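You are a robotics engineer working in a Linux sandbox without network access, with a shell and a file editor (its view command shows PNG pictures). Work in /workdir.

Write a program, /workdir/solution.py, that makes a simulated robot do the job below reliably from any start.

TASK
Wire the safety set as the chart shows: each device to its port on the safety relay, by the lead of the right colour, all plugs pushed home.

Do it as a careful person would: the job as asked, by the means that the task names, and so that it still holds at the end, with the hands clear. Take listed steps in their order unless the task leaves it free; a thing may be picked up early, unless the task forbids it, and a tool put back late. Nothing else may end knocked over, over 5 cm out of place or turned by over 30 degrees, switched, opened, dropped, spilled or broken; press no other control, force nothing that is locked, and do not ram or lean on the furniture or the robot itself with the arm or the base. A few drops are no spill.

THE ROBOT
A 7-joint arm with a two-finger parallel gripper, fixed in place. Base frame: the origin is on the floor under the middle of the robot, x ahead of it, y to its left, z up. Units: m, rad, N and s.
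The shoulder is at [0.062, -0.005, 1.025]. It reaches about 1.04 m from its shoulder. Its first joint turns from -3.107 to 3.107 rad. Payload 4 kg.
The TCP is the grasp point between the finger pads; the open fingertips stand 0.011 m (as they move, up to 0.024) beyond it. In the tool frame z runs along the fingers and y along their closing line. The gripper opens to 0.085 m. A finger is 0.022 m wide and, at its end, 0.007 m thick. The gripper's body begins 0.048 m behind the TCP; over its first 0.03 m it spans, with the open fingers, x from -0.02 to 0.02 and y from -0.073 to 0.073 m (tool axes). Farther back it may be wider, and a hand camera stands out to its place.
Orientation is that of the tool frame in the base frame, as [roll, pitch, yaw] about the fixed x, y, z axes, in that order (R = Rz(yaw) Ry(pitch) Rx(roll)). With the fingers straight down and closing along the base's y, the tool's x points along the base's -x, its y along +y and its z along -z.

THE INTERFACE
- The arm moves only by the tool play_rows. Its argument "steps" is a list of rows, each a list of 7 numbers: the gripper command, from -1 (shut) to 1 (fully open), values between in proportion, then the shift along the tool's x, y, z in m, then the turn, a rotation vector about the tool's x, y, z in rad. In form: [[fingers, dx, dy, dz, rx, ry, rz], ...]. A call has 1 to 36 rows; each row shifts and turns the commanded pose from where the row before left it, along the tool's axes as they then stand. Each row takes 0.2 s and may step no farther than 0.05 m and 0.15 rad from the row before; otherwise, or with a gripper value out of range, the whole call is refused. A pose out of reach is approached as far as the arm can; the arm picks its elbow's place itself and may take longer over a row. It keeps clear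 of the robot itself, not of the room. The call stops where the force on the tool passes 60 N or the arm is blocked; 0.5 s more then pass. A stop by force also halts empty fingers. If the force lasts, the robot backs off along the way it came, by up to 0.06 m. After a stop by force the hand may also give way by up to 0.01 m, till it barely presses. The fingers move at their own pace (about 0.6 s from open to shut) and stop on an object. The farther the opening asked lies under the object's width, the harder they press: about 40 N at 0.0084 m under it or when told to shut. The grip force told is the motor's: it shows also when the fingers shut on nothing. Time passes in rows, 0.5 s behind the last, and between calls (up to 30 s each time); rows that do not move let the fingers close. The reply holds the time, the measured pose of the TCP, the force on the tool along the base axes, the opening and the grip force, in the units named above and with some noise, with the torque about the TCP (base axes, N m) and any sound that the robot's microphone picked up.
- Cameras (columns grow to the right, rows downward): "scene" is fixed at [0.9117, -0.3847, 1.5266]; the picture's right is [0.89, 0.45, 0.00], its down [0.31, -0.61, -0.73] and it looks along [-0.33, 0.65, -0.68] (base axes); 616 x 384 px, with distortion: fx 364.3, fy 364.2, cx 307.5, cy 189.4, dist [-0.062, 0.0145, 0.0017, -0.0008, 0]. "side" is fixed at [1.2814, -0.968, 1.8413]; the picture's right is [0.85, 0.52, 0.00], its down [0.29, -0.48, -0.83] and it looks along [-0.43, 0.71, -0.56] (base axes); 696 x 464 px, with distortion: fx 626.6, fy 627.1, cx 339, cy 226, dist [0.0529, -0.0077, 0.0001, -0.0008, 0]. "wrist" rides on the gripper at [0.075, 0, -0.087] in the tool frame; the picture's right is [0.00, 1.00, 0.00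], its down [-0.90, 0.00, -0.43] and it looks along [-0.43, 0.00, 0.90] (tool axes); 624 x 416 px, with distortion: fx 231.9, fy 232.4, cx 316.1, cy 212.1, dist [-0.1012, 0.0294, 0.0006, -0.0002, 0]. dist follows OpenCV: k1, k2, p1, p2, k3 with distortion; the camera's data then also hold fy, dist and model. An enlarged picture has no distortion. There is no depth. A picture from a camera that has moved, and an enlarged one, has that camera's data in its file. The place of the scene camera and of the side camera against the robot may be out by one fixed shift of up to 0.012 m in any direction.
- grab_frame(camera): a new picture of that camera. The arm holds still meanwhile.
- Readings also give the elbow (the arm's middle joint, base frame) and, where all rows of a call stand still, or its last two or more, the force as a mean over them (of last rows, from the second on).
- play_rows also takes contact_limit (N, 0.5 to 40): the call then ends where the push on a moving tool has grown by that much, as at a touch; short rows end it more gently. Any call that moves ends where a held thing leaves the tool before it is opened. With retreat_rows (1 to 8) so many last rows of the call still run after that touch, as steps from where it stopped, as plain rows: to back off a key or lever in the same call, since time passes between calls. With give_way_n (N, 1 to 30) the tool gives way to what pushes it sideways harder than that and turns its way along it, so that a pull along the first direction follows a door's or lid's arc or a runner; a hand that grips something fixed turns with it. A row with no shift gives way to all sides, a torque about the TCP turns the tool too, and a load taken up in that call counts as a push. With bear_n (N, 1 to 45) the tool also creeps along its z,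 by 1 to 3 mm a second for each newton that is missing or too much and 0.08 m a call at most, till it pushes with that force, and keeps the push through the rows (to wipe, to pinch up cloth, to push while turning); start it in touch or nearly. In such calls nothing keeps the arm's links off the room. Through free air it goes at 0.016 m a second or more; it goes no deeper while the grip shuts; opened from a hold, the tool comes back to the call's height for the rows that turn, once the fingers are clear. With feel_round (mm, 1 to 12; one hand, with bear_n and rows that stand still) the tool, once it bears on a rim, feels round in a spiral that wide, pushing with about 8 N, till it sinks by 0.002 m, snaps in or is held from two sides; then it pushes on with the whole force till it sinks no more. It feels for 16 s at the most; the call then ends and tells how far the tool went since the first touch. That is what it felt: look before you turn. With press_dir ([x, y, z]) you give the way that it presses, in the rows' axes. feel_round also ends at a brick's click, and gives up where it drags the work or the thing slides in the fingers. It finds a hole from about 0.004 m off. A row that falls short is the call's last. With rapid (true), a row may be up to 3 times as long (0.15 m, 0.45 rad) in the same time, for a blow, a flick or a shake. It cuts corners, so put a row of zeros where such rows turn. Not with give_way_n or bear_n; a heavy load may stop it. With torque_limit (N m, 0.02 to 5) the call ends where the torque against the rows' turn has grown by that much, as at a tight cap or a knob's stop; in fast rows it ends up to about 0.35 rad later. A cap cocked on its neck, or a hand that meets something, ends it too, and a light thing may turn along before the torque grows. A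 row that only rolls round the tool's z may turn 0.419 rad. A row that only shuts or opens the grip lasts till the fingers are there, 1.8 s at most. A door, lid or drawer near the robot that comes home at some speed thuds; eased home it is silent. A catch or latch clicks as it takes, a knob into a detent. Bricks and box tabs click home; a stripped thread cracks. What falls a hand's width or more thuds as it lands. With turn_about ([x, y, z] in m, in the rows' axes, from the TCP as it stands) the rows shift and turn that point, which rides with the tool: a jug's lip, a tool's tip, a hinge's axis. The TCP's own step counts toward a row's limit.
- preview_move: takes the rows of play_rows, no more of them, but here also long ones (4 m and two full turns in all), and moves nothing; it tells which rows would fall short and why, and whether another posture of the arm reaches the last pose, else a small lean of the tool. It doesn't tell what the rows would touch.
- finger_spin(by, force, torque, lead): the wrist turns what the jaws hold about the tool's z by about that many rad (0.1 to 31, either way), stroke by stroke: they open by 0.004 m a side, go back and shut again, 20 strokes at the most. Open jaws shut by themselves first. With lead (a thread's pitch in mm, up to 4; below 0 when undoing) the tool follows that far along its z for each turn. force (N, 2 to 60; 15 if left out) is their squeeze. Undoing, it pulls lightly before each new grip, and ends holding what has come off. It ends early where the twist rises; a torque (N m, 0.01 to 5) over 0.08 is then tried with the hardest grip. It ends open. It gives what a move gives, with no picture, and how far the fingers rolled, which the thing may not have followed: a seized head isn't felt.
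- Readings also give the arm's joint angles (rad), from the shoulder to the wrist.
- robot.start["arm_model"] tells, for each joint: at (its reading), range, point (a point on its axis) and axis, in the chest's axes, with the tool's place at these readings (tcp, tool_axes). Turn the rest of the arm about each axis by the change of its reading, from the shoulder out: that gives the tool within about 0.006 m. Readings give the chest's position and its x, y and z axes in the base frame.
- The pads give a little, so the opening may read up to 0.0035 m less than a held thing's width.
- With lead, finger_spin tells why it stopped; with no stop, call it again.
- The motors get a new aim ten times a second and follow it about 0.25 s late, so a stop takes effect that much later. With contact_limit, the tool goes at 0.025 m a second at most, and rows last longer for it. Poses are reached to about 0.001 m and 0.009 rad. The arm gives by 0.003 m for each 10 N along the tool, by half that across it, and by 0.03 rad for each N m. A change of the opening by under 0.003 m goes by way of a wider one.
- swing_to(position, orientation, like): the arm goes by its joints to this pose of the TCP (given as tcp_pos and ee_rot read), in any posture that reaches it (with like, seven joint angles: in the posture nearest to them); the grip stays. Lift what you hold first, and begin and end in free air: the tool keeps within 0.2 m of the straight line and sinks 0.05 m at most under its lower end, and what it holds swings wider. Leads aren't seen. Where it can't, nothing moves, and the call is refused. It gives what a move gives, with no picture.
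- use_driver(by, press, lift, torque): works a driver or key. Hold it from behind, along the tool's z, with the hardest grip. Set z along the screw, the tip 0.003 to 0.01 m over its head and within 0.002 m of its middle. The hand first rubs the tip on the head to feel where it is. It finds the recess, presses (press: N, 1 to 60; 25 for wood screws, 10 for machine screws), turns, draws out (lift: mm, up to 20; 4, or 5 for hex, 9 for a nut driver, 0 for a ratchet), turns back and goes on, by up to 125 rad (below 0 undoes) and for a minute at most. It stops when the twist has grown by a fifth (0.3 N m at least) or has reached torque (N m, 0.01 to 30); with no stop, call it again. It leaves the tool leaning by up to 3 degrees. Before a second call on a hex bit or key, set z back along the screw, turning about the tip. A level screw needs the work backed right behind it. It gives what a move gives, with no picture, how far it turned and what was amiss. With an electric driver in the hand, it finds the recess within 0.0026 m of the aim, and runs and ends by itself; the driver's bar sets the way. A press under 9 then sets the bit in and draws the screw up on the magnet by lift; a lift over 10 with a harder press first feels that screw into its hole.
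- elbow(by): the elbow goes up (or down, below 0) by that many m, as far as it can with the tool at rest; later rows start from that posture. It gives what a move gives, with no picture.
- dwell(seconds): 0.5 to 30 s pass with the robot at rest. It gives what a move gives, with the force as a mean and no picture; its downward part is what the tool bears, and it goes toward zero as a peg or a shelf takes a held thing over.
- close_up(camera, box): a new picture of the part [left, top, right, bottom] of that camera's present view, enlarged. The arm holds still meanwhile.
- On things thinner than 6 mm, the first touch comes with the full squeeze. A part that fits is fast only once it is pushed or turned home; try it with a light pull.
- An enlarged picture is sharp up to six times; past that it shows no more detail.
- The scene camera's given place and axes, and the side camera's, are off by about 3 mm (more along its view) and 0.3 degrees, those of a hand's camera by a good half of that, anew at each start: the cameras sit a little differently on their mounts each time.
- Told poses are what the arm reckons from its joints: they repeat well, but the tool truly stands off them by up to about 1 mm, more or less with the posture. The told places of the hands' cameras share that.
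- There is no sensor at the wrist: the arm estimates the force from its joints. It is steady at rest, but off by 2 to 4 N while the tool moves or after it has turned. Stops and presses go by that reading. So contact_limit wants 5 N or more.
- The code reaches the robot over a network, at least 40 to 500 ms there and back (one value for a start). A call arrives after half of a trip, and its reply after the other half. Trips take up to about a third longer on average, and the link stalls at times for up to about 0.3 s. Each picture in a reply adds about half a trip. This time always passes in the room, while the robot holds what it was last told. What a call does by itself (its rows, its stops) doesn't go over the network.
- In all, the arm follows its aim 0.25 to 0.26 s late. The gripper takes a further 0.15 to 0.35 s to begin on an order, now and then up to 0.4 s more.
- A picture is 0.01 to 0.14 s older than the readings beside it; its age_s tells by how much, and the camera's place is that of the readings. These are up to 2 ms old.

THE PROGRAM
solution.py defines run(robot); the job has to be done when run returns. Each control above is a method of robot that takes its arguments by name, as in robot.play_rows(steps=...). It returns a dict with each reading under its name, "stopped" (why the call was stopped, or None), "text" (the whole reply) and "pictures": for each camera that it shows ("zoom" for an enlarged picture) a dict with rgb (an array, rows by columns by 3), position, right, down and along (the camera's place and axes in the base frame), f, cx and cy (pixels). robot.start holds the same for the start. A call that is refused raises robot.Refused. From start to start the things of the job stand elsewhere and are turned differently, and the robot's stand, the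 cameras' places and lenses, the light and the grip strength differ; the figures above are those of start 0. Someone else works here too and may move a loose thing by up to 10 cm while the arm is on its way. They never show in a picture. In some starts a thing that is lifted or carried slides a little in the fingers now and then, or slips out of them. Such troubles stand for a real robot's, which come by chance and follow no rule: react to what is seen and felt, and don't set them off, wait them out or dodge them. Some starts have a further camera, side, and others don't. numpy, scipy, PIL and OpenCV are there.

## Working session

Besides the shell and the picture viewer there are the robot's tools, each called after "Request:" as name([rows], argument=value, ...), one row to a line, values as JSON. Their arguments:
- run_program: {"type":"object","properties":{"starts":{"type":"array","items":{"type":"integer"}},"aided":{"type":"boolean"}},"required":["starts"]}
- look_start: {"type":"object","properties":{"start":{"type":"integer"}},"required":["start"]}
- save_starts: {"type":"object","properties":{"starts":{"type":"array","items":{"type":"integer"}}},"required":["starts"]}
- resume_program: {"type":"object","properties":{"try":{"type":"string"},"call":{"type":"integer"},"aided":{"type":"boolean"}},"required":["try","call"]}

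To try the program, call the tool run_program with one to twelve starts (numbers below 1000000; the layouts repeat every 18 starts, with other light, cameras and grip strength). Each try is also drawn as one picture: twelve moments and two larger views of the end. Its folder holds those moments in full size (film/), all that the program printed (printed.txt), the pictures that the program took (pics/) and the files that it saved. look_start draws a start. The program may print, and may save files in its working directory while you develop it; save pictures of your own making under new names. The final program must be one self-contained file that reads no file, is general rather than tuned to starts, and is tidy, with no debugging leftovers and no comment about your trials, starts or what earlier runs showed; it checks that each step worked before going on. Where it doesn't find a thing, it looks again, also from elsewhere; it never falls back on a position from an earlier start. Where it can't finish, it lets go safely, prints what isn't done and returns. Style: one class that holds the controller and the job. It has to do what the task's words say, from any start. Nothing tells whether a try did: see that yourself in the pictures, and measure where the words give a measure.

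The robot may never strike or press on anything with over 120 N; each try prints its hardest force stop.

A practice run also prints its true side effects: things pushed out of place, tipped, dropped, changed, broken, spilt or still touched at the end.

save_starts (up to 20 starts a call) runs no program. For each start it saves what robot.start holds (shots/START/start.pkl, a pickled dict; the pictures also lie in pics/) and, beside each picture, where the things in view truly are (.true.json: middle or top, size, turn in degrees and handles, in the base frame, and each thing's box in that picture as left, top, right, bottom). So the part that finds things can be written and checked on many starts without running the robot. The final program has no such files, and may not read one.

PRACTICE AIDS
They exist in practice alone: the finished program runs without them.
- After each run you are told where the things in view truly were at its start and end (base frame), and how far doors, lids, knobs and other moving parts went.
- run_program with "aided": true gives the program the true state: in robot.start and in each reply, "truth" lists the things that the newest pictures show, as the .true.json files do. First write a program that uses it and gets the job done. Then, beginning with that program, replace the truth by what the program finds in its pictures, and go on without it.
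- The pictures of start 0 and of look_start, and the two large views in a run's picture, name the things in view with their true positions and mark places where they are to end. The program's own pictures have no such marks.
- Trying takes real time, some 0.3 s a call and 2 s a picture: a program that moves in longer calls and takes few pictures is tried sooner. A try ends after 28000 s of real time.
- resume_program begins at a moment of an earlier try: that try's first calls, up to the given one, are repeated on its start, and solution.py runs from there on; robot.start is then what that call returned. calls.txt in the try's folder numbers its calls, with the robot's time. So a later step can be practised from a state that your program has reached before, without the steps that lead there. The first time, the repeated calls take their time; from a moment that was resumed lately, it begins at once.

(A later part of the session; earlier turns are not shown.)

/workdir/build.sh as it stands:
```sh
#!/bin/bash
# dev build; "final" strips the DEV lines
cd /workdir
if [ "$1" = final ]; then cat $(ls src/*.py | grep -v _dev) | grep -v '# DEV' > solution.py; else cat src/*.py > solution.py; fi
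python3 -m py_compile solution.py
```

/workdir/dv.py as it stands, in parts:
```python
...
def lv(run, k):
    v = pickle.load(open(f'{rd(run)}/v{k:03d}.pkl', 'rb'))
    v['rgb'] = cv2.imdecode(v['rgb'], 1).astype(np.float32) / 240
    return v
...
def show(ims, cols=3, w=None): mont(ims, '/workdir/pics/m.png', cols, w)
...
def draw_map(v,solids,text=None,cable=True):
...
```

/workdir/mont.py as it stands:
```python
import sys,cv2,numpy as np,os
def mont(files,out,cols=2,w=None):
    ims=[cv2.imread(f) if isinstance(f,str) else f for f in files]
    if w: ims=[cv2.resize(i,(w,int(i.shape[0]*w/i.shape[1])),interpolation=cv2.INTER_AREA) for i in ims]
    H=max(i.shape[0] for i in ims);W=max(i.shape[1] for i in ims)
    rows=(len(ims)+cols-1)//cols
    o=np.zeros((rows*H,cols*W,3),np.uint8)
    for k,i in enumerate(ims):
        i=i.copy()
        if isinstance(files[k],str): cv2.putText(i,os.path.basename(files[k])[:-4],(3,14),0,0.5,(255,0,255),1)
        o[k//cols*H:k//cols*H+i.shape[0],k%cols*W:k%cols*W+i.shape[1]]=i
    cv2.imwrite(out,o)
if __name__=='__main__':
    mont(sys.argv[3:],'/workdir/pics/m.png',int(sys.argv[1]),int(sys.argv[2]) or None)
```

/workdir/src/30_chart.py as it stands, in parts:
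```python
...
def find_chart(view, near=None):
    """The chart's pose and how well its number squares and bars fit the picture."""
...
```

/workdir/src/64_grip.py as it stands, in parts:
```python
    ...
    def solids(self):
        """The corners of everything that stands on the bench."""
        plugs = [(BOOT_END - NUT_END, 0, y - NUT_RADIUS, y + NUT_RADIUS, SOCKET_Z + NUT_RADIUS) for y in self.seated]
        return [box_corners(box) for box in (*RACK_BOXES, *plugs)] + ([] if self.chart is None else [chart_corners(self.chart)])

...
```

```bash
cd /workdir && cat src/40_leads.py src/60_class.py
```

```text
# ---------------------------------------------------------------- maps of the bench, a cell to the millimetre

def cells(points):
    return (np.asarray(points)[..., :2] - BENCH[::2]) * 1000


def bench_points(height):
    rows, columns = np.round(cells(BENCH[1::2])).astype(int)
    return grid([*BENCH[::2], height], [0.001, 0, 0], [0, 0.001, 0], rows, columns)


def map_at(bench_map, points):
    """The map's values at points; those off the bench get the value at its edge."""
    index = np.clip(np.round(cells(points)).astype(int), 0, np.subtract(bench_map.shape, 1))
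    return bench_map[index[..., 0], index[..., 1]]


def fill(bench_map, points, value=1):
    """Marks the area that the points span."""
    cv2.fillConvexPoly(bench_map, cv2.convexHull(np.round(cells(points)[:, ::-1]).astype(np.int32)), value)


def around(place, yaw, along, across):
    """The points (x, y) at every pair of distances along and across a direction from a place."""
    along, across = (values.ravel() for values in np.meshgrid(along, across))
    cos, sin = np.cos(yaw)[..., None], np.sin(yaw)[..., None]
    return np.asarray(place)[..., None, :2] + np.stack([along * cos - across * sin, along * sin + across * cos], -1)


def lead_maps(view, solids):
    """Where on the bench the view shows each colour, leaving out what the solids cover."""
    picture = cv2.GaussianBlur(sample(view, bench_points(0.006)), (0, 0), 0.8)
    hidden, eye = np.zeros(picture.shape[:2], np.uint8), view["eye"]
    for corners in solids:
        fill(hidden, eye + (corners - eye) * ((eye[2] - 0.006) / np.maximum(eye[2] - corners[:, 2:], 0.02)))
    hidden = cv2.dilate(hidden, disc(5))
    hidden[[*range(6), *range(-6, 0)]] = hidden[:, [*range(6), *range(-6, 0)]] = 1
    maps = {}
    for colour in HUES:
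        strength = tint(picture, colour)
        shown = colour_mask(picture, colour, 0.16) & (strength > 0.42 * cv2.dilate(strength, disc(4))) & (1 - hidden)
        _, labels, stats, _ = cv2.connectedComponentsWithStats(shown)
        maps[colour] = ((stats[labels, cv2.CC_STAT_AREA] > 60) & (labels > 0)).astype(np.uint8)
    return maps


# ---------------------------------------------------------------- plugs and cables

def find_plugs(lead_map):
    """Poses (x, y, z, yaw, pitch) of the plugs in a map: a thick body with a boot behind and bare metal ahead."""
    zones = ((1.0, np.linspace(-0.0115, 0.0115, 7), np.linspace(-0.006, 0.006, 5)),
             (0.5, np.linspace(-0.028, -0.016, 5), [-0.001, 0.001]),
             (-1.0, [0.0175, 0.0195, 0.022], np.linspace(-0.006, 0.006, 5)),
             (-0.3, [-0.022, -0.019], [-0.009, 0.009]),
             (-0.5, np.linspace(-0.012, 0.012, 5), [-0.011, -0.010, 0.010, 0.011]))
    soft = cv2.GaussianBlur(lead_map.astype(np.float32), (0, 0), 1.0)
    labels, count = ndimage.label(cv2.distanceTransform(lead_map, cv2.DIST_L2, 5) > 5.2)
    found = []
    for middle in ndimage.center_of_mass(labels > 0, labels, range(1, count + 1)):
        x, y, yaw = *(np.divide(middle, 1000) + BENCH[::2]), 0.0
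        for shift, turns in ((0.002, np.arange(-np.pi, np.pi, 0.2)), (0.0005, np.linspace(-0.15, 0.15, 11))):
            tries = np.stack(np.meshgrid(x + shift * np.arange(-3, 4), y + shift * np.arange(-3, 4), yaw + turns), -1).reshape(-1, 3)
            scores = sum(weight * map_at(soft, around(tries, tries[:, 2], along, across)).mean(1) for weight, along, across in zones)
            x, y, yaw = tries[np.argmax(scores)]
        found.append((scores.max(), np.array([x, y, PLUG_Z, yaw, 0.0])))
    return [plug for score, plug in found if score > 0.95
            and not any(rival > score and np.linalg.norm(other[:2] - plug[:2]) < 0.016 for rival, other in found)]


def find_cable(lead_map):
    """Poses (x, y, z, yaw, pitch) along the single, fairly straight stretches of cable in a map."""
    depth = cv2.distanceTransform(lead_map, cv2.DIST_L2, 5)
    marked = np.argwhere(lead_map)
    stretches = []
    for cell in np.argwhere((depth >= cv2.dilate(depth, disc(1))) & (depth > 1.3) & (depth < 4.5)):
        if all(np.linalg.norm(cells(stretch) - cell) > 7 for stretch in stretches):
            near = marked[np.linalg.norm(marked - cell, axis=1) < 14]
            spreads, directions = np.linalg.eigh(np.cov(near.T))
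            if spreads[0] < 7 and spreads[1] > 45:
                stretches.append(np.array([*(near.mean(0) / 1000 + BENCH[::2]), CABLE_RADIUS, np.arctan2(*directions[::-1, 1]), 0.0]))
    return stretches


def plug_edges(pose, eye):
    """Lines on a plug that show as edges from the eye: seven round its coloured part, then two across the metal."""
    axis = heading(*pose[3:])
    sight = eye - pose[:3]
    near = sight - (sight @ axis) * axis
    near /= np.linalg.norm(near)
    rim = 135 if (sight + BODY_END * axis) @ axis < 0 else 45
    tip = 0 if (sight - PIN_END * axis) @ axis < 0 else 180
    body, nut, pin = PLUG_RADIUS, NUT_RADIUS - 0.0001, PIN_RADIUS
    right = [((0.011, body, 87), (-0.011, body, 87)), ((-BODY_END, body, 90), (-BODY_END, body, rim)),
             ((-0.018, BOOT_RADII[0], 88), (-0.023, BOOT_RADII[1], 88))]
    ends = (right + [np.multiply(line[::-1], [1, 1, -1]) for line in right]
            + [((at, radius, turn - 55), (at, radius, turn + 55)) for at, radius, turn in ((BODY_END, body, 0), (NUT_END, nut, 0), (PIN_END, pin, tip))])
    along, radius, angle = np.array([np.linspace(*line, 9) for line in ends]).transpose(2, 0, 1)[..., None]
    return pose[:3] + along * axis + radius * (np.cos(np.radians(angle)) * near + np.sin(np.radians(angle)) * np.cross(axis, near))


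def fit_plug(view, colour, guess, spread, held=False):
    """The plug pose near the guess whose edges match the picture, and the share of them that do."""
    scale = view["f"] / ((guess[:3] - view["eye"]) @ view["axes"][2])
    coloured, bright = (cv2.GaussianBlur(image, (0, 0), max(0.7, 0.00015 * scale)) for image in (tint(view["rgb"], colour), view["rgb"].max(2)))
    lines = [1, 2, 4, 5, 6, 7, 8] if held else list(range(9))
    pose = np.array(guess, float)
    for reach in (0.004, 0.0025, 0.0015, 0.0008):
        pixels = project(view, plug_edges(pose, view["eye"])[lines])
        normals = np.gradient(pixels, axis=1)[..., ::-1] * [1, -1]
        normals /= np.linalg.norm(normals, axis=-1, keepdims=True)
        offsets = np.linspace(-reach, reach, 81)
        places = (pixels[..., None, :] + normals[..., None, :] * offsets[:, None] * scale).astype(np.float32)
        slopes = [np.gradient(cv2.remap(coloured if line < 7 else bright, at, None, cv2.INTER_LINEAR, borderMode=cv2.BORDER_REPLICATE), axis=1)
                  for line, at in zip(lines, np.nan_to_num(places))]
        strength = np.array([-slope if line < 7 else np.abs(slope) for line, slope in zip(lines, slopes)])
        strength = ndimage.gaussian_filter1d(strength, 1.0, axis=1) * np.exp(-0.5 * (offsets / reach) ** 2)
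        found = pixels + normals * offsets[strength.argmax(2)][..., None] * scale
        clear = strength.max(2) / (offsets[1] - offsets[0]) > 15

        def misses(p):
            gaps = np.sum((project(view, plug_edges(p, view["eye"])[lines]) - found) * normals, -1)
            return np.nan_to_num(gaps / scale / 0.0003) * clear

        pose = least_squares(lambda p: np.append(np.arcsinh(misses(p)), (p - guess) / spread), pose, x_scale=spread).x
    global DBG; DBG = found, clear, misses(pose)  # DEV
    return pose, np.mean(clear & (np.abs(misses(pose)) < 1.5))


# ---------------------------------------------------------------- room for the hand

def height_map(solids, margin):
    """How high things stand on each cell of the bench, with a margin round them; the bench's rim counts as a wall."""
    heights = np.zeros(bench_points(0).shape[:2], np.float32)
    for corners in sorted(solids, key=lambda corners: corners[:, 2].max()):
        fill(heights, corners, corners[:, 2].max() + margin)
    heights[-1] = heights[:, -1] = 1.0
    return cv2.dilate(heights, disc(1000 * margin))


def hand_points(opening):
    """Points all through the hand, in the tool frame."""
    parts = []
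    for x0, x1, half, widens, z0, z1 in HAND_BOXES:
        half += widens * opening / 2
        spans = [np.linspace(low, high, int((high - low) / 0.012) + 2) for low, high in ((x0, x1), (-half, half), (z0, z1))]
        parts.append(np.stack(np.meshgrid(*spans), -1).reshape(-1, 3))
    return np.concatenate(parts)


def clutter_maps(maps):
    """Where anything of the leads lies, and where their plugs do, the bare metal included."""
    clutter = np.maximum.reduce(list(maps.values()))
    bulky = np.maximum.reduce([cv2.morphologyEx(lead_map, cv2.MORPH_OPEN, disc(6)) for lead_map in maps.values()])
    for lead_map in maps.values():
        for plug in find_plugs(lead_map):
            fill(bulky, around(plug, plug[3], [0, NUT_END], [-NUT_RADIUS, NUT_RADIUS]))
            fill(bulky, around(plug, plug[3], [0, PIN_END], [-PIN_RADIUS, PIN_RADIUS]))
    return clutter | bulky, bulky


def finger_room(clutter, pose, opening):
    """How far beside a plug or cable the bench is bare, beyond what the open fingers cover."""
    across = np.arange(pose[2] + 0.004, opening / 2 + 0.03, 0.001)
    along = np.linspace(-1, 1, 14) * (PAD_HALF_WIDTH + 0.002)
    taken = sum(map_at(clutter, around(pose, pose[3], along, side * across)).reshape(len(across), -1).sum(1) for side in (-1, 1))
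    return np.append(across[taken > 1], across[-1])[0] - opening / 2 - 0.007


class Wiring:
    """The robot's controller and the wiring job."""

    def __init__(self, robot):
        self.robot = robot
        self.reading = robot.start
        self.origin, self.axes = np.zeros(3), np.eye(3)
        self.opening = FULL_OPENING
        self.gains = {name: white_balance(p["rgb"]) for name, p in robot.start["pictures"].items()}
        self.lens = robot.start["pictures"]["wrist"]
        position, axes = self.tool()
        self.mount = (axes.T @ (self.lens["position"] - position),
                      np.array([self.lens[k] for k in ("right", "down", "along")]) @ axes)
        self.mount_error = np.zeros(3)
        self.face_views = {}
        self.chart = None
        self.last_seen = {}
        self.bad_grips = []
        self.seated = {}

    # ------------------------------------------------------------ frames and pictures

    def tool(self):
        """The tool's place and axes as last read."""
        axes = Rotation.from_euler("xyz", self.reading["ee_rot"]).as_matrix()
        return (self.reading["tcp_pos"] - self.origin) @ self.axes, self.axes.T @ axes

    def shoulder(self):
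        start = self.robot.start
        return (np.add(start["chest position"], [*start["arm_model"]["point"][0][:2], 0]) - self.origin) @ self.axes

    def shift_frame(self, shift, turn=0.0):
        """Moves the working frame's origin to shift and turns the frame about the vertical."""
        self.origin, self.axes = self.origin + self.axes @ shift, self.axes @ turn_z(turn)

    def view(self, picture, camera):
        """A picture with balanced colours and its camera's place in the working frame."""
        view = {k: picture[k] for k in ("f", "fy", "cx", "cy", "dist") if k in picture}
        view["rgb"] = np.asarray(picture["rgb"], np.float32) * (self.gains[camera] / 255).astype(np.float32)
        view["eye"] = (picture["position"] - self.origin) @ self.axes
        view["axes"] = np.array([picture[k] for k in ("right", "down", "along")]) @ self.axes
        if camera == "wrist":
            view["tool_axes"] = self.tool()[1]
            view["eye"] += view["tool_axes"] @ self.mount_error
            view["tool"], view["opening"] = self.tool(), self.reading["finger_gap"]  # DEV
        self.dump(view)  # DEV
        return view

    def look(self, camera="wrist"):
        return self.view(self.robot.grab_frame(camera=camera)["pictures"][camera], camera)

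    def look_closely(self, points):
        """An enlarged hand-camera picture that holds the points."""
        position, axes = self.tool()
        now = dict(self.lens, eye=position + axes @ (self.mount[0] + self.mount_error), axes=self.mount[1] @ axes.T)
        size = np.array(self.lens["rgb"].shape[1::-1])
        pixels = np.clip(np.nan_to_num(project(now, points)), 0, size)
        low, high = pixels.min(0), pixels.max(0)
        span = size * np.clip(((high - low) / size).max(), 1 / 6, 0.95)
        corner = np.clip((low + high - span) / 2, 0, size - span)
        box = [int(v) for v in (*corner, *(corner + span))]
        return self.view(self.robot.close_up(camera="wrist", box=box)["pictures"]["zoom"], "wrist")

    # ------------------------------------------------------------ motion

    def bearing(self, position):
        offset = np.asarray(position)[:2] - self.shoulder()[:2]
        return np.arctan2(offset[1], offset[0])

    def pose(self, position, yaw, tilt=0.0):
        """A tool pose (x, y, z, yaw, swing along x and y), its yaw counted within the last joint's range."""
        middle = self.bearing(position) + FREE_ROLL_MIDDLE
        return np.array([*position, middle + wrap(yaw - middle), *tilt * heading(yaw)[:2]])

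    def present_pose(self):
        position, axes = self.tool()
        swing = axes[:2, 2] / np.sinc(np.arccos(np.clip(-axes[2, 2], -1, 1)) / np.pi)
        upright = tool_axes(0, *swing).T @ axes
        return self.pose(position, np.arctan2(upright[0, 1], upright[1, 1])) + [0, 0, 0, 0, *swing]

    def reaches(self, pose):
        """Whether the elbow and the wrist can bend as this pose needs."""
        fingers = tool_axes(*pose[3:])[:, 2]
        span = pose[:3] - TOOL_LENGTH * fingers - self.shoulder()
        length = np.linalg.norm(span)
        if not WRIST_REACH[0] < length < WRIST_REACH[1]:
            return False
        corner = np.arccos((FOREARM ** 2 + length ** 2 - UPPER_ARM ** 2) / (2 * FOREARM * length))
        forearm = heading(np.arctan2(span[1], span[0]), np.arcsin(span[2] / length) - 0.85 * corner)
        return forearm @ fingers > np.cos(WRIST_BEND)

    def leaned(self, pose):
        """The pose, with the fingertips swung out or in as little as it takes to reach it."""
        outwards = np.array([0, 0, 0, 0, *heading(self.bearing(pose))[:2]])
        options = (pose + side * lean * outwards for lean in np.arange(0, 1.2, 0.02) for side in (1, -1))
        return next(filter(self.reaches, options), pose)

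    def play(self, poses, still=1, **options):
        """Runs through (position, axes) poses in rows of lawful length; returns whether the last one was reached."""
        fingers = float(np.clip(2 * self.opening / FULL_OPENING - 1, -1, 1))
        rows, (position, axes) = [], self.tool()
        for next_position, next_axes in poses:
            shift, turn = next_position - position, Rotation.from_matrix(axes.T @ next_axes).as_rotvec()
            count = int(max(np.linalg.norm(shift) / 0.048, np.linalg.norm(turn) / 0.145)) + 1
            for _ in range(count):
                rows.append([fingers, *(shift @ axes / count).tolist(), *(turn / count).tolist()])
                axes = axes @ Rotation.from_rotvec(turn / count).as_matrix()
            position = next_position
        rows += [[fingers, 0, 0, 0, 0, 0, 0]] * still
        for first in range(0, len(rows), 36):
            self.reading = self.robot.play_rows(steps=rows[first:first + 36], **options)
            self.trace(position if first + 36 >= len(rows) else None)  # DEV
            if self.reading["stopped"] or "out of reach" in self.reading["text"]:
                return False
        return True

    def go(self, *targets, step=0.04, **options):
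        """Moves through poses in straight lines, leaning the tool where the arm needs that."""
        pose, path = self.present_pose(), []
        for target in map(self.leaned, targets):
            change = target - pose
            count = int(max(np.linalg.norm(change[:3]), 0.3 * np.linalg.norm(change[3:])) / step) + 1
            path += [self.leaned(between) for between in np.linspace(pose, target, count + 1)[1:]]
            pose = target
        return self.play([(pose[:3], tool_axes(*pose[3:])) for pose in path], **options)

    def slide(self, shift, **options):
        return self.go(self.present_pose() + [*shift, 0, 0, 0], **options)

    def travel(self, target):
        """Rises to the safe height, goes across to above the target, and comes down to it."""
        here = self.present_pose()
        risen, above = (pose + [0, 0, max(0.0, SAFE_Z - pose[2]), 0, 0, 0] for pose in (here, target))
        return self.go(risen, above, target)

    def set_fingers(self, opening):
        self.opening = opening
        self.play([], still=4)

    def arm_pose(self, joints):
        """The tool's place and axes in the base frame at the given joint angles."""
        model = self.robot.start["arm_model"]
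        rotation, shift = np.eye(3), np.array(self.robot.start["chest position"])
        for point, axis, change in zip(np.array(model["point"]), np.array(model["axis"]), np.subtract(joints, model["at"])):
            turn = Rotation.from_rotvec(axis * change).as_matrix()
            rotation, shift = rotation @ turn, shift + rotation @ (point - turn @ point)
        return rotation @ model["tcp"] + shift, rotation @ np.array(model["tool_axes"]).T

    def flip_wrist(self, bearing):
        """Turns the wrist over, so that the last joint is mid-range when the camera is on the robot's side."""
        for wrist in ([0.55, 0.25, 2.6], [0.55 - np.pi, -0.25, 2.6 - np.pi]):
            joints = [bearing - 0.6, 0.1, -0.7, 1.85, *wrist]
            position, axes = self.arm_pose(joints)
            self.reading = self.robot.swing_to(position=position.tolist(), like=joints,
                                               orientation=Rotation.from_matrix(axes).as_euler("xyz").tolist())
            self.trace()  # DEV
        position = self.tool()[0]
        self.play([(position, tool_axes(*self.pose(position, self.bearing(position), 0.8)[3:]))])
```

```bash
cd /workdir && cat src/64_grip.py src/66_wire.py src/90_dev.py src/95_job.py
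```

```text
    # ------------------------------------------------------------ finding and gripping a lead

    def solids(self):
        """The corners of everything that stands on the bench."""
        plugs = [(BOOT_END - NUT_END, 0, y - NUT_RADIUS, y + NUT_RADIUS, SOCKET_Z + NUT_RADIUS) for y in self.seated]
        return [box_corners(box) for box in (*RACK_BOXES, *plugs)] + ([] if self.chart is None else [chart_corners(self.chart)])

    def look_over(self, spot):
        """Maps of the leads from above a spot of the bench, or from as near to it as the arm reaches."""
        yaw, foot = self.bearing(spot), np.array([*spot[:2], SAFE_Z])
        for back in np.arange(0.0, 0.6, 0.02):
            tilt = max(0.0, np.arctan2(back, 0.38) - 0.2)
            pose = self.pose(foot - (back - 0.075 * np.cos(tilt) - 0.087 * np.sin(tilt)) * heading(yaw), yaw, tilt)
            if self.reaches(pose):
                break
        self.travel(pose)
        maps = lead_maps(self.look(), self.solids())
        for colour, lead_map in maps.items():
            if lead_map.sum() > 400:
                self.last_seen[colour] = np.argwhere(lead_map).mean(0) / 1000 + BENCH[::2]
        return maps

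    def grip_pose(self, part, tilt=0.0, turn=0.0):
        """The tool pose that takes a plug or a stretch of cable with the fingertips just above the bench."""
        yaw, fingers = part[3] + turn, heading(part[3] + turn, tilt - np.pi / 2)
        if part[2] > CABLE_RADIUS:
            return self.pose(part[:3] - HOLD_DEPTH * fingers, yaw, tilt)
        corner = FINGERTIP * fingers - np.sign(tilt) * 0.7 * PAD_HALF_WIDTH * heading(yaw, tilt)
        lowest = FINGERTIP * np.cos(tilt) + PAD_HALF_WIDTH * abs(np.sin(tilt))
        return self.pose([*(part[:2] - corner[:2]), lowest], yaw, tilt)

    def fits(self, pose, opening, heights):
        """Whether the arm reaches the pose with the hand clear of all that stands on the bench."""
        points = pose[:3] + hand_points(opening) @ tool_axes(*pose[3:]).T
        return self.reaches(pose + [0, 0, 0.03, 0, 0, 0]) and self.reaches(pose) and np.all(points[:, 2] > map_at(heights, points) - 0.002)

    def plug_grips(self, maps, colour):
        """Grips (plug, tool pose, opening) that hold a plug ready for its socket, the roomiest first.

        Where a cable lies under the fingers, they stop short above it.
        """
        heights, options = height_map(self.solids(), 0.007), []
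        clutter, bulky = clutter_maps(maps)
        for plug in find_plugs(maps[colour]):
            room = min(finger_room(clutter, plug, PLUG_OPENING), 0.015)
            pose = self.grip_pose(plug) + [0, 0, 0.0 if room > 0.001 else 2 * CABLE_RADIUS, 0, 0, 0]
            if finger_room(bulky, plug, PLUG_OPENING) > 0.004 and self.fits(pose, PLUG_OPENING, heights):
                options.append((0.02 * np.linalg.norm(plug[:2] - self.shoulder()[:2]) - room, plug, pose))
        return [(plug, pose, PLUG_OPENING) for _, plug, pose in sorted(options, key=lambda option: option[0])]

    def cable_grips(self, maps, colour):
        """Grips (stretch, tool pose, opening) on the cable: upright, roomy and somewhat off its middle first."""
        (clutter, _), plugs = clutter_maps(maps), find_plugs(maps[colour])
        options = []
        for stretch in find_cable(maps[colour]):
            room = finger_room(clutter, stretch, CABLE_OPENING)
            from_plug = min((np.linalg.norm(plug[:2] - stretch[:2]) for plug in plugs), default=0.12)
            if room > 0.0 and from_plug > 0.045:
                options += [(abs(from_plug - 0.12) - 4 * min(room, 0.012) + 0.3 * abs(tilt) + 0.01 * (turn > 0), stretch, tilt, turn)
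                            for tilt in (0.0, 0.15, -0.15, 0.3, -0.3, 0.5, -0.5) for turn in (0.0, np.pi)]
        for margin in (0.018, 0.007):
            heights = height_map(self.solids(), margin)
            for _, stretch, tilt, turn in sorted(options, key=lambda option: option[0]):
                if self.fits(self.grip_pose(stretch, tilt, turn), CABLE_OPENING, heights):
                    yield stretch, self.grip_pose(stretch, tilt, turn), CABLE_OPENING

    def find_grip(self, colour, by_cable):
        """Looks where the lead was last seen, and then all over the bench, for a hold on it; or None."""
        def untried(grips):
            return next((grip for grip in grips if sum(np.linalg.norm(grip[0][:2] - bad) < 0.012 for bad in self.bad_grips) < 2), None)

        for spot in [self.last_seen[colour]] * (colour in self.last_seen) + list(SEARCH_SPOTS):
            maps = self.look_over(spot)
            if maps[colour].sum() > 400:
                if np.linalg.norm(self.last_seen[colour] - spot) > 0.12:
                    maps = self.look_over(self.last_seen[colour])
                grip = untried(self.plug_grips(maps, colour)) or by_cable and untried(self.cable_grips(maps, colour))
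                if grip:
                    return grip
        return None

    def pick(self, colour, part, pose, opening):
        """Checks a planned grip from close by and takes it; returns whether the fingers hold the part."""
        is_plug = part[2] > CABLE_RADIUS
        self.log('pick', colour, part, pose)  # DEV
        self.opening = opening
        if not self.travel(pose + [0, 0, 0.045, 0, 0, 0]):
            self.bad_grips.append(part[:2])
            return False
        view = self.look_closely(part[:3] + 0.045 * np.array([heading(angle) for angle in range(6)]))
        maps = lead_maps(view, self.solids())
        seen = min((find_plugs if is_plug else find_cable)(maps[colour]), key=lambda seen: np.linalg.norm(seen[:2] - part[:2]), default=None)
        if seen is None or np.linalg.norm(seen[:2] - part[:2]) > 0.012:
            self.log('  not there', seen)  # DEV
            return False
        if is_plug:
            seen, fit = fit_plug(view, colour, seen, np.array([0.005, 0.005, 0.005, 0.1, 0.1]))
            self.log('  fit', self.dumps, seen, fit)  # DEV
            if fit < 0.5:
                self.bad_grips.append(part[:2])
                return False
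            height = max(pose[2], seen[2] + HOLD_DEPTH - 0.001)
            pose = self.pose([*(seen[:2] - 0.0005 * heading(seen[3])[:2]), height], seen[3])
        else:
            pose = pose + [*(seen[:2] - part[:2]), 0, 0, 0, 0]
        if self.go(pose + [0, 0, 0.018, 0, 0, 0]) and self.go(pose, step=0.005, contact_limit=10):
            self.set_fingers(0.0)
            if self.holds(is_plug):
                return True
        self.log('  missed')  # DEV
        self.bad_grips.append(part[:2])
        self.set_fingers(opening)
        self.slide([0, 0, 0.05])
        return False

    def holds(self, plug=True):
        low, high = (0.0125, 0.018) if plug else (0.0012, 0.007)
        return low < self.reading["finger_gap"] < high

    # ------------------------------------------------------------ laying a lead out

    def best_landing(self, maps, colour, spots):
        """Of the (x, y) spots in front of the rack, the index of the best one to lay a plug on: bare and in easy reach."""
        clutter = np.maximum.reduce([lead_map for other, lead_map in maps.items() if other != colour])
        room = cv2.distanceTransform(1 - clutter, cv2.DIST_L2, 5) / 1000

        def merit(spot):
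            reached = all(self.reaches(self.pose([spot[0] + dx, spot[1], FINGERTIP], 0.0)) for dx in (-0.05, 0.04))
            nearby = around(spot, np.array(0.0), np.linspace(-0.02, 0.02, 5), np.linspace(-0.02, 0.02, 5))
            return 0.1 * reached + np.minimum(map_at(room, nearby), 0.06).mean() - 0.4 * abs(spot[0] - LANDING_X)

        return int(np.argmax([merit(spot) for spot in spots]))

    def lift_clear(self, target):
        """Lifts the held lead till it hangs free, and carries it round the rack's end to the target."""
        here = self.present_pose()
        x, y = here[:2]
        if x > -0.03:
            y = max(y, 0.32) if y > 0 else min(y, -0.39)
        way = [np.array([*here[:2], 0.24, *here[3:]]), np.array([x, y, 0.27, *here[3:]]), self.pose([min(x, -0.1), y, HANG_Z], here[3])]
        return self.slide([0, 0, 0.04], step=0.01) and self.go(*way, target, step=0.03, still=5)

    def lay_out(self, landing, y):
        """Sets the free plug of a lead, held by the other, down on the landing, and draws the lead to the socket at y."""
        end = self.pose([-0.06, y, LOW_Z], 0.0)
        toward = np.arctan2(*(end[:2] - landing)[::-1])
        start = landing + 0.035 * heading(toward)[:2]
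        touch = self.pose([*start, 0.39], toward)
        return (self.lift_clear(self.pose([*start, HANG_Z], toward))
                and self.go(touch, self.pose((touch[:3] + end[:3]) / 2, toward), end, step=0.02))

    def bring_forward(self, landing):
        """Lays a lead, held by its cable, down in front of the rack with its plugs near the landing."""
        end = landing - [0, np.sign(landing[1]) * 0.22]
        if self.lift_clear(self.pose([*landing, HANG_Z], 0.0)):
            self.go(self.pose([*landing, 0.31], 0.0), self.pose([*end, 0.06], 0.0), step=0.02)
        self.set_fingers(PLUG_OPENING)

    def put_down(self, side):
        """Lays a held plug down before the rack, pointing to that side, and opens the fingers."""
        x, y, z = self.tool()[0]
        if self.reading["finger_gap"] > 0.001 and self.go(self.pose([min(x, -0.05), y, max(z, LOW_Z)], self.present_pose()[3]), step=0.015):
            self.go(self.pose([LANDING_X, y + side * 0.04, LOW_Z], side * np.pi / 2), step=0.015)
            self.slide([0, 0, 0.034 - self.tool()[0][2]], step=0.005, contact_limit=8)
        self.set_fingers(PLUG_OPENING)

    # ------------------------------------------------------------ plugging in

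    def sight_socket(self, colour, y):
        """The pose of the plug in the fingers (None if it isn't made out) and the place of the socket, from one picture."""
        position, axes = self.tool()
        guess = np.array([*position + HOLD_DEPTH * axes[:, 2], self.present_pose()[3], np.arcsin(-axes[2, 0])])
        view = self.look_closely([guess[:3] + [-0.035, 0, 0], guess[:3] + [0.062, 0, 0]])
        plug, fit = None, 0.55
        for shift in (0.0, 0.004, -0.004, 0.008, -0.008, 0.012):
            found = fit_plug(view, colour, guess + [shift, 0, 0, 0, 0], np.array([0.01, 0.003, 0.008, 0.03, 0.15]), held=True)
            plug, fit = max((plug, fit), found, key=lambda option: option[1])
            if fit > 0.9:
                break
        socket, pixel = np.array([0.0, y, SOCKET_Z]), find_socket(view, y, 0.004)
        if pixel is not None:
            socket = (socket + on_plane(view, pixel, socket, heading(0))) / 2
        self.log('  held', self.dumps, None if plug is None else np.round((plug - guess) * 1000, 1), round(fit, 2), 'socket', pixel is not None and np.round((socket - [0, y, SOCKET_Z]) * 2000, 1))  # DEV
        return plug, socket

    def plug_in(self, colour, y):
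        """Pushes the held plug home in the socket at y and lets go of it; returns False if it is still to be let go."""
        for dither in (0.0, 0.001, -0.001):
            self.go(self.pose([-PIN_END - 0.016, y, SOCKET_Z + HOLD_DEPTH], 0.0), step=0.015)
            plug, socket = self.sight_socket(colour, y) if self.holds() else (None, None)
            if plug is None:
                return False
            position, axes = self.tool()
            level = Rotation.from_euler("zy", [-plug[3], plug[4]]).as_matrix()
            home = socket + [-NUT_END, 0, dither] + level @ (position - plug[:3]), level @ axes
            hand = home[0] + hand_points(2 * PLUG_RADIUS) @ home[1].T
            if abs(plug[4]) > 0.3 or np.any(hand[:, 2] < map_at(height_map(self.solids(), 0.002), hand)):
                return False
            for _ in range(2):
                self.play([(home[0] - [PIN_END - NUT_END + 0.004, 0, 0], home[1])])
            self.slide([PIN_END - NUT_END + 0.010, 0, 0], step=0.002, contact_limit=22)
            short = home[0][0] - self.tool()[0][0]
            self.log('  push', colour, y, 'short', round(short * 1000, 1), 'snap' in self.reading["text"])  # DEV
            if short < 0.0025 and self.holds():
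                self.set_fingers(SOCKET_OPENING)
                self.slide([0, 0, LOW_Z - self.tool()[0][2]], step=0.01)
                self.inspect(self.look_closely([[-0.06, y, SOCKET_Z], [0.015, y, SOCKET_Z]]), colour, y)
                return True
            self.slide([short - 0.02, 0, 0], step=0.004)
        return False

    def inspect(self, view, colour, y):
        """Notes how far the plug of that colour stands out of the socket at y, or that it isn't there."""
        home = np.array([-NUT_END, y, SOCKET_Z, 0.0, 0.0])
        plug, fit = max((fit_plug(view, colour, home - [out, 0, 0, 0, 0], np.array([0.01, 0.002, 0.0005, 0.05, 0.03]), held=True)
                         for out in (0.0, 0.006)), key=lambda found: found[1])
        self.log('  inspect', self.dumps, colour, y, np.round((plug - home) * 1000, 1), round(fit, 2))  # DEV
        self.seated.pop(y, None)
        if fit > 0.5:
            self.seated[y] = home[0] - plug[0]

    def pull_out(self, y):
        """Takes hold of the plug in the socket at y and draws it out."""
        pose = self.pose([-NUT_END - self.seated[y], y, SOCKET_Z + HOLD_DEPTH], 0.0)
        self.opening = SOCKET_OPENING
        if self.travel(pose + [0, 0, 0.03, 0, 0, 0]) and self.go(pose, step=0.005, contact_limit=10):
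            self.set_fingers(0.0)
            if self.holds():
                del self.seated[y]
                return self.slide([-0.025, 0, 0], step=0.004)
        self.set_fingers(SOCKET_OPENING)
        return False

    # ------------------------------------------------------------ the job

    def connect_first(self, colour, port, device, holding=False):
        """Plugs one end of a loose lead in, with the other laid out beyond the second socket."""
        side = np.sign(device - port)
        if not holding:
            self.front = self.look_over([-0.12, 0.0])
        ways = [(x, y + sign * LAID_LENGTH, y, sign) for x in LANDING_X + np.arange(-0.03, 0.031, 0.01) for y, sign in ((port, side), (device, -side))]
        *landing, y, sign = ways[self.best_landing(self.front, colour, np.array(ways)[:, :2])]
        self.log('first', colour, np.round(landing, 3), y)  # DEV
        grip = holding or self.find_grip(colour, by_cable=True)
        if not holding and not (grip and self.pick(colour, *grip)):
            return
        if self.holds():
            self.last_seen[colour] = np.array(landing)
            if not (self.lay_out(np.array(landing), y) and self.plug_in(colour, y)):
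                self.put_down(-sign)
        else:
            spots = np.array([(LANDING_X, y) for y in np.arange(-0.44, 0.41, 0.02) if abs(y) > 0.15])
            self.last_seen[colour] = spots[self.best_landing(self.front, colour, spots)]
            self.log('forward', self.last_seen[colour])  # DEV
            self.bring_forward(self.last_seen[colour])

    def connect_second(self, colour, first, second):
        """Plugs in the free end of a lead that is in the socket at first; returns False if there is no hold on it."""
        self.log('second', colour, second)  # DEV
        grip = self.find_grip(colour, by_cable=False)
        if grip and self.pick(colour, *grip):
            here = self.present_pose()
            if not (self.go(np.array([*here[:2], LOW_Z, *here[3:]]), self.pose([-0.06, second, LOW_Z], 0.0), step=0.015)
                    and self.plug_in(colour, second)):
                self.put_down(np.sign(second - first))
        return bool(grip)

    def is_home(self, y):
        return self.seated.get(y, 1.0) < 0.002

    def connect(self, colour, port, device):
        """Works on one lead till both its plugs are home, or the tries are used up."""
        for _ in range(DEV_TRIES):
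            filled = [y for y in (port, device) if y in self.seated]
            loose = [y for y in filled if not self.is_home(y)]
            if loose:
                if self.pull_out(loose[0]) and not self.plug_in(colour, loose[0]):
                    self.put_down(np.sign(2 * loose[0] - port - device))
            elif not filled:
                self.connect_first(colour, port, device)
            elif len(filled) == 1 and not self.connect_second(colour, filled[0], device if filled == [port] else port):
                if self.pull_out(filled[0]):
                    self.connect_first(colour, port, device, holding=True)

    dumps = 0
    def dump(self, view, tag=''):
        import pickle
        self.dumps += 1
        v = dict(view, rgb=np.clip(view['rgb'] * 240, 0, 255).astype(np.uint8), origin=self.origin, frame=self.axes, shoulder=self.shoulder())
        v['rgb'] = cv2.imencode('.png', v['rgb'])[1]
        pickle.dump(v, open(f'v{self.dumps:03d}.pkl', 'wb'))

    def trace(self, aim=None):
        L = self.reading
        if L['t'] > DEV_LIMIT: raise KeyboardInterrupt('dev limit')
        p, R = self.tool()
        extra = [l[:170] for l in L['text'].split('\n') if l.split(':')[0] not in ('t', 'tcp_pos', 'ee_rot', 'force', 'ft_torque', 'finger_gap', 'grip_force', 'joint angles', 'elbow', 'chest position', 'chest axes', "joints allow a turn about the tool's z of", 'mean force')]
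        self.log('  .', self.dumps, L['t'], np.round(p, 4), 'err', None if aim is None else np.round(1000 * (p - aim), 1), 'ang', np.round(self.present_pose()[3:], 3), 'F', np.round(np.array(L['force']) @ self.axes, 1), 'gap', L['finger_gap'], 'J', np.round(L['joint angles'], 1), *extra)

    def log(self, *a):
        np.set_printoptions(precision=4, suppress=True, linewidth=250)
        with open('log.txt', 'a') as f: print(*a, file=f)

    def truth(self, colour, near, reply=None):
        T = getattr(self, 'last_truth', None)
        if not T: return None
        T = T['things'] if isinstance(T, dict) else T
        P = [((np.array(t['centre']) - self.origin) @ self.axes, t.get('tilt')) for t in T if t['name'] == colour + ' plug']
        return min(P, key=lambda p: np.linalg.norm(p[0] - near[:3]), default=None)

    def inspect_all(self, wires):
        self.travel(self.pose([-0.03, 0.0, 0.2], 0.0))
        self.opening = FULL_OPENING
        for middle in (0.0, 0.177, -0.21):
            view = self.look_at_face(middle)
            for colour, *sockets in wires:
                for y in sockets:
                    if abs(y - middle) < 0.08:
                        self.inspect(view, colour, y)

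    def run(self):
        self.find_rack()
        self.calibrate()
        wires = self.find_wiring()
        self.log('frame', self.origin, np.degrees(np.arctan2(self.axes[1, 0], self.axes[0, 0])), self.shoulder(), 'dumps', self.dumps)
        self.opening = PLUG_OPENING
        for spot in SEARCH_SPOTS[:3]:
            self.look_over(spot)
        wires.sort(key=lambda wire: (abs(self.last_seen.get(wire[0], [0, 0])[1]) > 0.2, abs(wire[2])))
        for wire in wires:
            self.connect(*wire)
        self.inspect_all(wires)
        self.look_over([-0.1, 0])
        print({y: round(d * 1000, 1) for y, d in self.seated.items()})


def run(robot):
    Wiring(robot).run()
```

```bash
cd /workdir && cat src/62_find.py src/20_rack.py dv.py t11.py
```

```text
    # ------------------------------------------------------------ finding the rack

    def find_rack(self):
        """Puts the working frame on the rack."""
        top = USUAL_BENCH_HEIGHT + RACK_TOP
        shoulder = self.shoulder()
        seen = [relay_outline(self.view(p, name), top) for name, p in self.robot.start["pictures"].items()]
        bearings = [self.bearing(outline[0]) for outline in seen if outline] + [0.0, 0.8, -0.8]
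        position, axes = self.tool()
        self.play([(position + max(0.0, top + 0.28 - position[2]) * UP, axes)])
        self.flip_wrist(bearings[0])
        for bearing in bearings:
            self.go(self.pose(shoulder * [1, 1, 0] + 0.40 * heading(bearing) + (top + 0.28) * UP, bearing))
            outline = relay_outline(self.look(), top)
            if outline and self.frame_from_relay(outline) and self.frame_from_sockets([(0.0, 0.0, 0.42)], False):
                return
            self.slide([0, 0, top + 0.28 - self.origin[2] - self.tool()[0][2]])
            self.shift_frame(-self.origin @ self.axes, -np.arctan2(self.axes[1, 0], self.axes[0, 0]))
        raise RuntimeError("the safety relay was not found")

    def frame_from_relay(self, outline):
        """Looks down on the relay, whose known length tells its height."""
        middle, _, along = outline
        facing = along + np.pi / 2 if abs(wrap(along + np.pi / 2 - self.bearing(middle))) < np.pi / 2 else along - np.pi / 2
        self.go(self.pose(middle + 0.02 * heading(facing) + 0.26 * UP, facing))
        view = self.look()
        outline = relay_outline(view, middle[2])
        if not outline:
            return False
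        middle, length, along = outline
        middle = view["eye"] + (middle - view["eye"]) * RELAY_LENGTH / length
        facing += wrap(2 * (along + np.pi / 2 - facing)) / 2
        self.shift_frame(middle - RELAY_DEPTH / 2 * heading(facing) - RACK_TOP * UP, facing)
        return True

    def frame_from_sockets(self, outlooks, height_known):
        """Refines the frame on the sockets as seen from each (y, yaw, tilt), and keeps the pictures."""
        views = [(y, self.look_at_face(y, yaw, tilt)) for y, yaw, tilt in outlooks]
        sightings = [(view, at, find_socket(view, at, 0.014)) for y, view in views for at in PORT_Y + DEVICE_Y if abs(at - y) < 0.1]
        sightings = [sighting for sighting in sightings if sighting[2] is not None]
        if len(sightings) < 2 * len(outlooks) + 1:
            return False
        shift, turn, mount_shift, misses = fit_rack(sightings, height_known)
        self.log('rack', len(sightings), np.round(shift * 1000, 1), round(turn, 4), 'mount', np.round(mount_shift * 1000, 1), np.round(misses * 1000, 1))  # DEV
        if np.median(misses) > 0.0015:
            return False
        self.shift_frame(shift, turn)
        self.mount_error += mount_shift
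        self.face_views = {y: dict(view, eye=(view["eye"] + view["tool_axes"] @ mount_shift - shift) @ turn_z(turn), axes=view["axes"] @ turn_z(turn))
                           for (y, view), (_, _, tilt) in zip(views, outlooks) if tilt}
        return True

    def look_at_face(self, y, yaw=0.0, tilt=0.42):
        """A picture of the sockets round y."""
        self.go(self.pose([-0.03, y, 0.14] if tilt else [-0.05, y, 0.11], yaw, tilt), still=2)
        return self.look_closely([[0, y + dy, SOCKET_Z + dz] for dy in (-0.115, 0.115) for dz in (-0.03, 0.03)])

    def feel_bench(self):
        """Touches a bare spot of the bench, and puts the frame at its height."""
        clutter = np.maximum.reduce(list(self.look_over([-0.12, 0.0]).values()))
        room = cv2.distanceTransform(1 - clutter, cv2.DIST_L2, 5)
        spots = [self.pose([x, y, FINGERTIP], 0.0) for x in np.arange(-0.06, -0.2, -0.02) for y in np.arange(-0.14, 0.15, 0.02)]
        spot = max(filter(self.reaches, spots), key=lambda spot: min(map_at(room, spot), 40))
        self.opening = 0.0
        self.travel(spot + [0, 0, 0.014, 0, 0, 0])
        if self.slide([0, 0, -0.028], step=0.0015, contact_limit=6):
            raise RuntimeError("the bench was not felt")
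        self.log('touch', self.tool()[0][2] - FINGERTIP)  # DEV
        self.shift_frame((self.tool()[0][2] - FINGERTIP) * UP)
        self.slide([0, 0, 0.11 - FINGERTIP])

    def calibrate(self):
        """Settles the frame and the hand camera's place by touch and by views from several sides."""
        self.feel_bench()
        self.opening = FULL_OPENING
        outlooks = ((0.0, 0.0, 0.0), (0.03, -1.1, 0.0), (0.16, 0.0, 0.42), (0.0, 0.0, 0.42), (-0.20, 0.0, 0.42), (-0.03, 1.1, 0.0))
        if not any(self.frame_from_sockets(outlooks, True) for _ in range(2)):
            raise RuntimeError("the sockets were not found")

    def find_wiring(self):
        """Reads the chart: (colour, port's y, device's y) for each lead."""
        for y, z in ((0.0, 0.36), (-0.15, 0.38), (0.15, 0.38)):
            self.travel(self.pose([0.05, y, z], 0.0, 0.65))
            pose, fit = find_chart(self.look())
            if fit > 0.5:
                view = self.look_closely(on_chart(pose, np.array([-0.22, 0.2] * 2), np.repeat([0.0, 0.24], 2)))
                self.chart = find_chart(view, pose)[0]
                wires = read_chart(view, self.chart, self.face_views)
                self.log('chart', pose, fit, self.chart, wires)  # DEV
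                if wires:
                    return wires
        raise RuntimeError("the chart could not be read")

# ---------------------------------------------------------------- the rack

def relay_outline(view, top_z):
    """Middle, length and long direction of the relay's yellow top, were it at height top_z."""
    step = 0.002
    points = grid([-1.1, -1.1, top_z], [step, 0, 0], [0, step, 0], 1100, 1100)
    mask = cv2.morphologyEx(colour_mask(sample(view, points), "yellow", 0.5), cv2.MORPH_CLOSE, disc(3))
    count, labels = cv2.connectedComponents(cv2.morphologyEx(mask, cv2.MORPH_OPEN, disc(13)))
    best = None
    for label in range(1, count):
        blob = cv2.dilate((labels == label).astype(np.uint8), disc(6)) & mask
        middle, sides, angle = cv2.minAreaRect(np.argwhere(blob).astype(np.float32))
        length, width = max(sides) * step, min(sides) * step
        if 0.14 < length < 0.30 and 0.35 < width / length < 0.8 and (best is None or blob.sum() > best[0]):
            along = np.radians(angle) + (np.pi / 2 if sides[1] > sides[0] else 0)
            best = (blob.sum(), np.array([-1.1 + middle[0] * step, -1.1 + middle[1] * step, top_z]), length, along)
    return best and best[1:]


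def find_socket(view, y, reach=0.012):
    """Pixel place of the empty socket (dark hole, bright rim) near y on the rack's face, or None."""
    step, half = 0.00025, 30
    count = int(reach / step) + half
    points = grid([0, y + count * step, SOCKET_Z + count * step], [0, 0, -step], [0, -step, 0], 2 * count + 1, 2 * count + 1)
    patch = sample(view, points)
    radius = np.hypot(*np.mgrid[-half:half + 1, -half:half + 1]) * step
    hole, rim = radius < 0.0040, np.abs(radius - 0.0050) < 0.0004
    face = (radius > 0.0060) & (radius < 0.0075)
    lightness = np.log(cv2.GaussianBlur(patch.mean(2), (0, 0), 1.0) + 0.03)

    def mean(image, zone):
        return cv2.filter2D(image, -1, (zone / zone.sum()).astype(np.float32))[half:-half, half:-half]

    def spread(zone):
        return np.sqrt(np.maximum(mean(lightness ** 2, zone) - mean(lightness, zone) ** 2, 0))

    score = mean(lightness, rim) + 0.5 * mean(lightness, face) - 1.5 * mean(lightness, hole)
    score -= 2 * spread(face) + spread(hole)
    i, j = np.unravel_index(np.argmax(score), score.shape)
    if score[i, j] < 0.15 or min(i, j) == 0 or max(i, j) == len(score) - 1:
        return None
    return project(view, points[i + half, j + half])


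def fit_rack(sightings, height_known):
    """The rack's shift and turn, and the hand camera's shift on its mount, that best explain sightings of the sockets.

    A sighting is (view, socket's y, pixel). Without a known height the camera is taken to sit right.
    """
    def misses(p):
        return np.array([np.cross(turn_z(p[3]) @ [0, y, SOCKET_Z] + p[:3] - view["eye"] - view["tool_axes"] @ p[4:], rays(view, pixel))
                         for view, y, pixel in sightings])

    held_still = np.array([0, 0, 100, 0, 0.1, 0.1, 0.1] if height_known else [0, 0, 0, 0, 100, 100, 100])
    p = least_squares(lambda p: np.append(misses(p), held_still * p), np.zeros(7), loss="soft_l1", f_scale=0.001, x_scale=0.001).x
    return p[:3], p[3], p[4:], np.linalg.norm(misses(p), axis=1)


import pickle, glob, os, sys, cv2, numpy as np
np.set_printoptions(precision=4, suppress=True, linewidth=200)
from solution import *
from mont import mont
def rd(n): return '/workdir/runs/%03d_start%d' % n if isinstance(n, tuple) else glob.glob(f'/workdir/runs/{n:03d}_*')[0]
def lv(run, k):
    v = pickle.load(open(f'{rd(run)}/v{k:03d}.pkl', 'rb'))
    v['rgb'] = cv2.imdecode(v['rgb'], 1).astype(np.float32) / 240
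    return v
def bgr(im, text=None):
    im = np.ascontiguousarray(np.clip(im[..., ::-1] * 255, 0, 255).astype(np.uint8))
    if text is not None: cv2.putText(im, str(text), (3, 14), 0, 0.5, (255, 0, 255), 1)
    return im
def show(ims, cols=3, w=None): mont(ims, '/workdir/pics/m.png', cols, w)
def draw_fit(v,pose,text=None):
    import solution
    im=bgr(v['rgb'],text)
    for L in project(v,plug_edges(pose,v['eye'])):
        cv2.polylines(im,[np.round(np.nan_to_num(L)*8).astype(np.int32)],False,(0,255,0),1,cv2.LINE_AA,3)
    f,c,m=solution.DBG
    for p,k in zip(f.reshape(-1,2),c.ravel()):
        if np.isfinite(p).all(): cv2.circle(im,tuple(np.round(p).astype(int).tolist()),1,(255,0,255) if k else (255,255,0),-1)
    return im
COL=dict(red=(0,0,255),orange=(0,140,255),yellow=(0,230,230),green=(0,180,0),blue=(255,80,0))
def draw_map(v,solids,text=None,cable=True):
    im=bgr(sample(v,bench_points(0.006))*0.7+0.2)
    maps=lead_maps(v,solids)
    px=lambda p:tuple(np.round(cells(p)[::-1]).astype(int).tolist())
    for c,m in maps.items():
        im[m>0]=COL[c]
    for c,m in maps.items():
        for p in find_plugs(m): cv2.arrowedLine(im,px(p[:3]-.014*heading(p[3])),px(p[:3]+.036*heading(p[3])),(0,0,0),2)
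        if cable:
          for p in find_cable(m): cv2.line(im,px(p[:3]-.004*heading(p[3]+1.57)),px(p[:3]+.004*heading(p[3]+1.57)),(0,0,0),1)
    im=np.ascontiguousarray(im[::-1,::-1])
    if text is not None: cv2.putText(im, str(text), (3, 24), 0, 0.8, (255, 0, 255), 2)
    return im
if __name__ == '__main__':
    run = eval(sys.argv[1]); show([bgr(lv(run, int(k))['rgb'], k) for k in sys.argv[4:]], int(sys.argv[2]), int(sys.argv[3]) or None)
# offline check of the grip planner on the survey views
from dv import *
import time
class W(Wiring):
    def __init__(s,v,chart): s.sh=v['shoulder']; s.chart=chart; s.seated={}; s.bad_grips=[]
    def shoulder(s): return s.sh
for st in (3,8,12,14,15,17):
    w=W(lv((12,st),11),find_chart(lv((12,st),10))[0])
    for k,cols in ((11,('red','blue')),(12,('orange',)),(13,('yellow','green'))):
        t=time.time();maps=lead_maps(lv((12,st),k),w.solids())
        for c in cols:
            g=w.plug_grips(maps,c)
            print(st,c,len(g),np.round(g[0][1],3) if g else ('cable',np.round(next(w.cable_grips(maps,c),[0,0])[1],3)),round(time.time()-t,1))
```

```bash
cd /workdir && ./build.sh && cat > t12.py <<'E'
from dv import *
class W(Wiring):
    def __init__(s,v,chart): s.sh=v['shoulder']; s.chart=chart; s.seated={}; s.bad_grips=[]
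    def shoulder(s): return s.sh
ims=[]
for st,k in ((15,13),(8,11),(3,13),(14,12)):
    w=W(lv((12,st),11),find_chart(lv((12,st),10))[0])
    ims.append(draw_map(lv((12,st),k),w.solids(),f'{st} {w.sh.round(2)}'))
show(ims,2,900)
E
python3 t12.py
```

```text
(no output)
```

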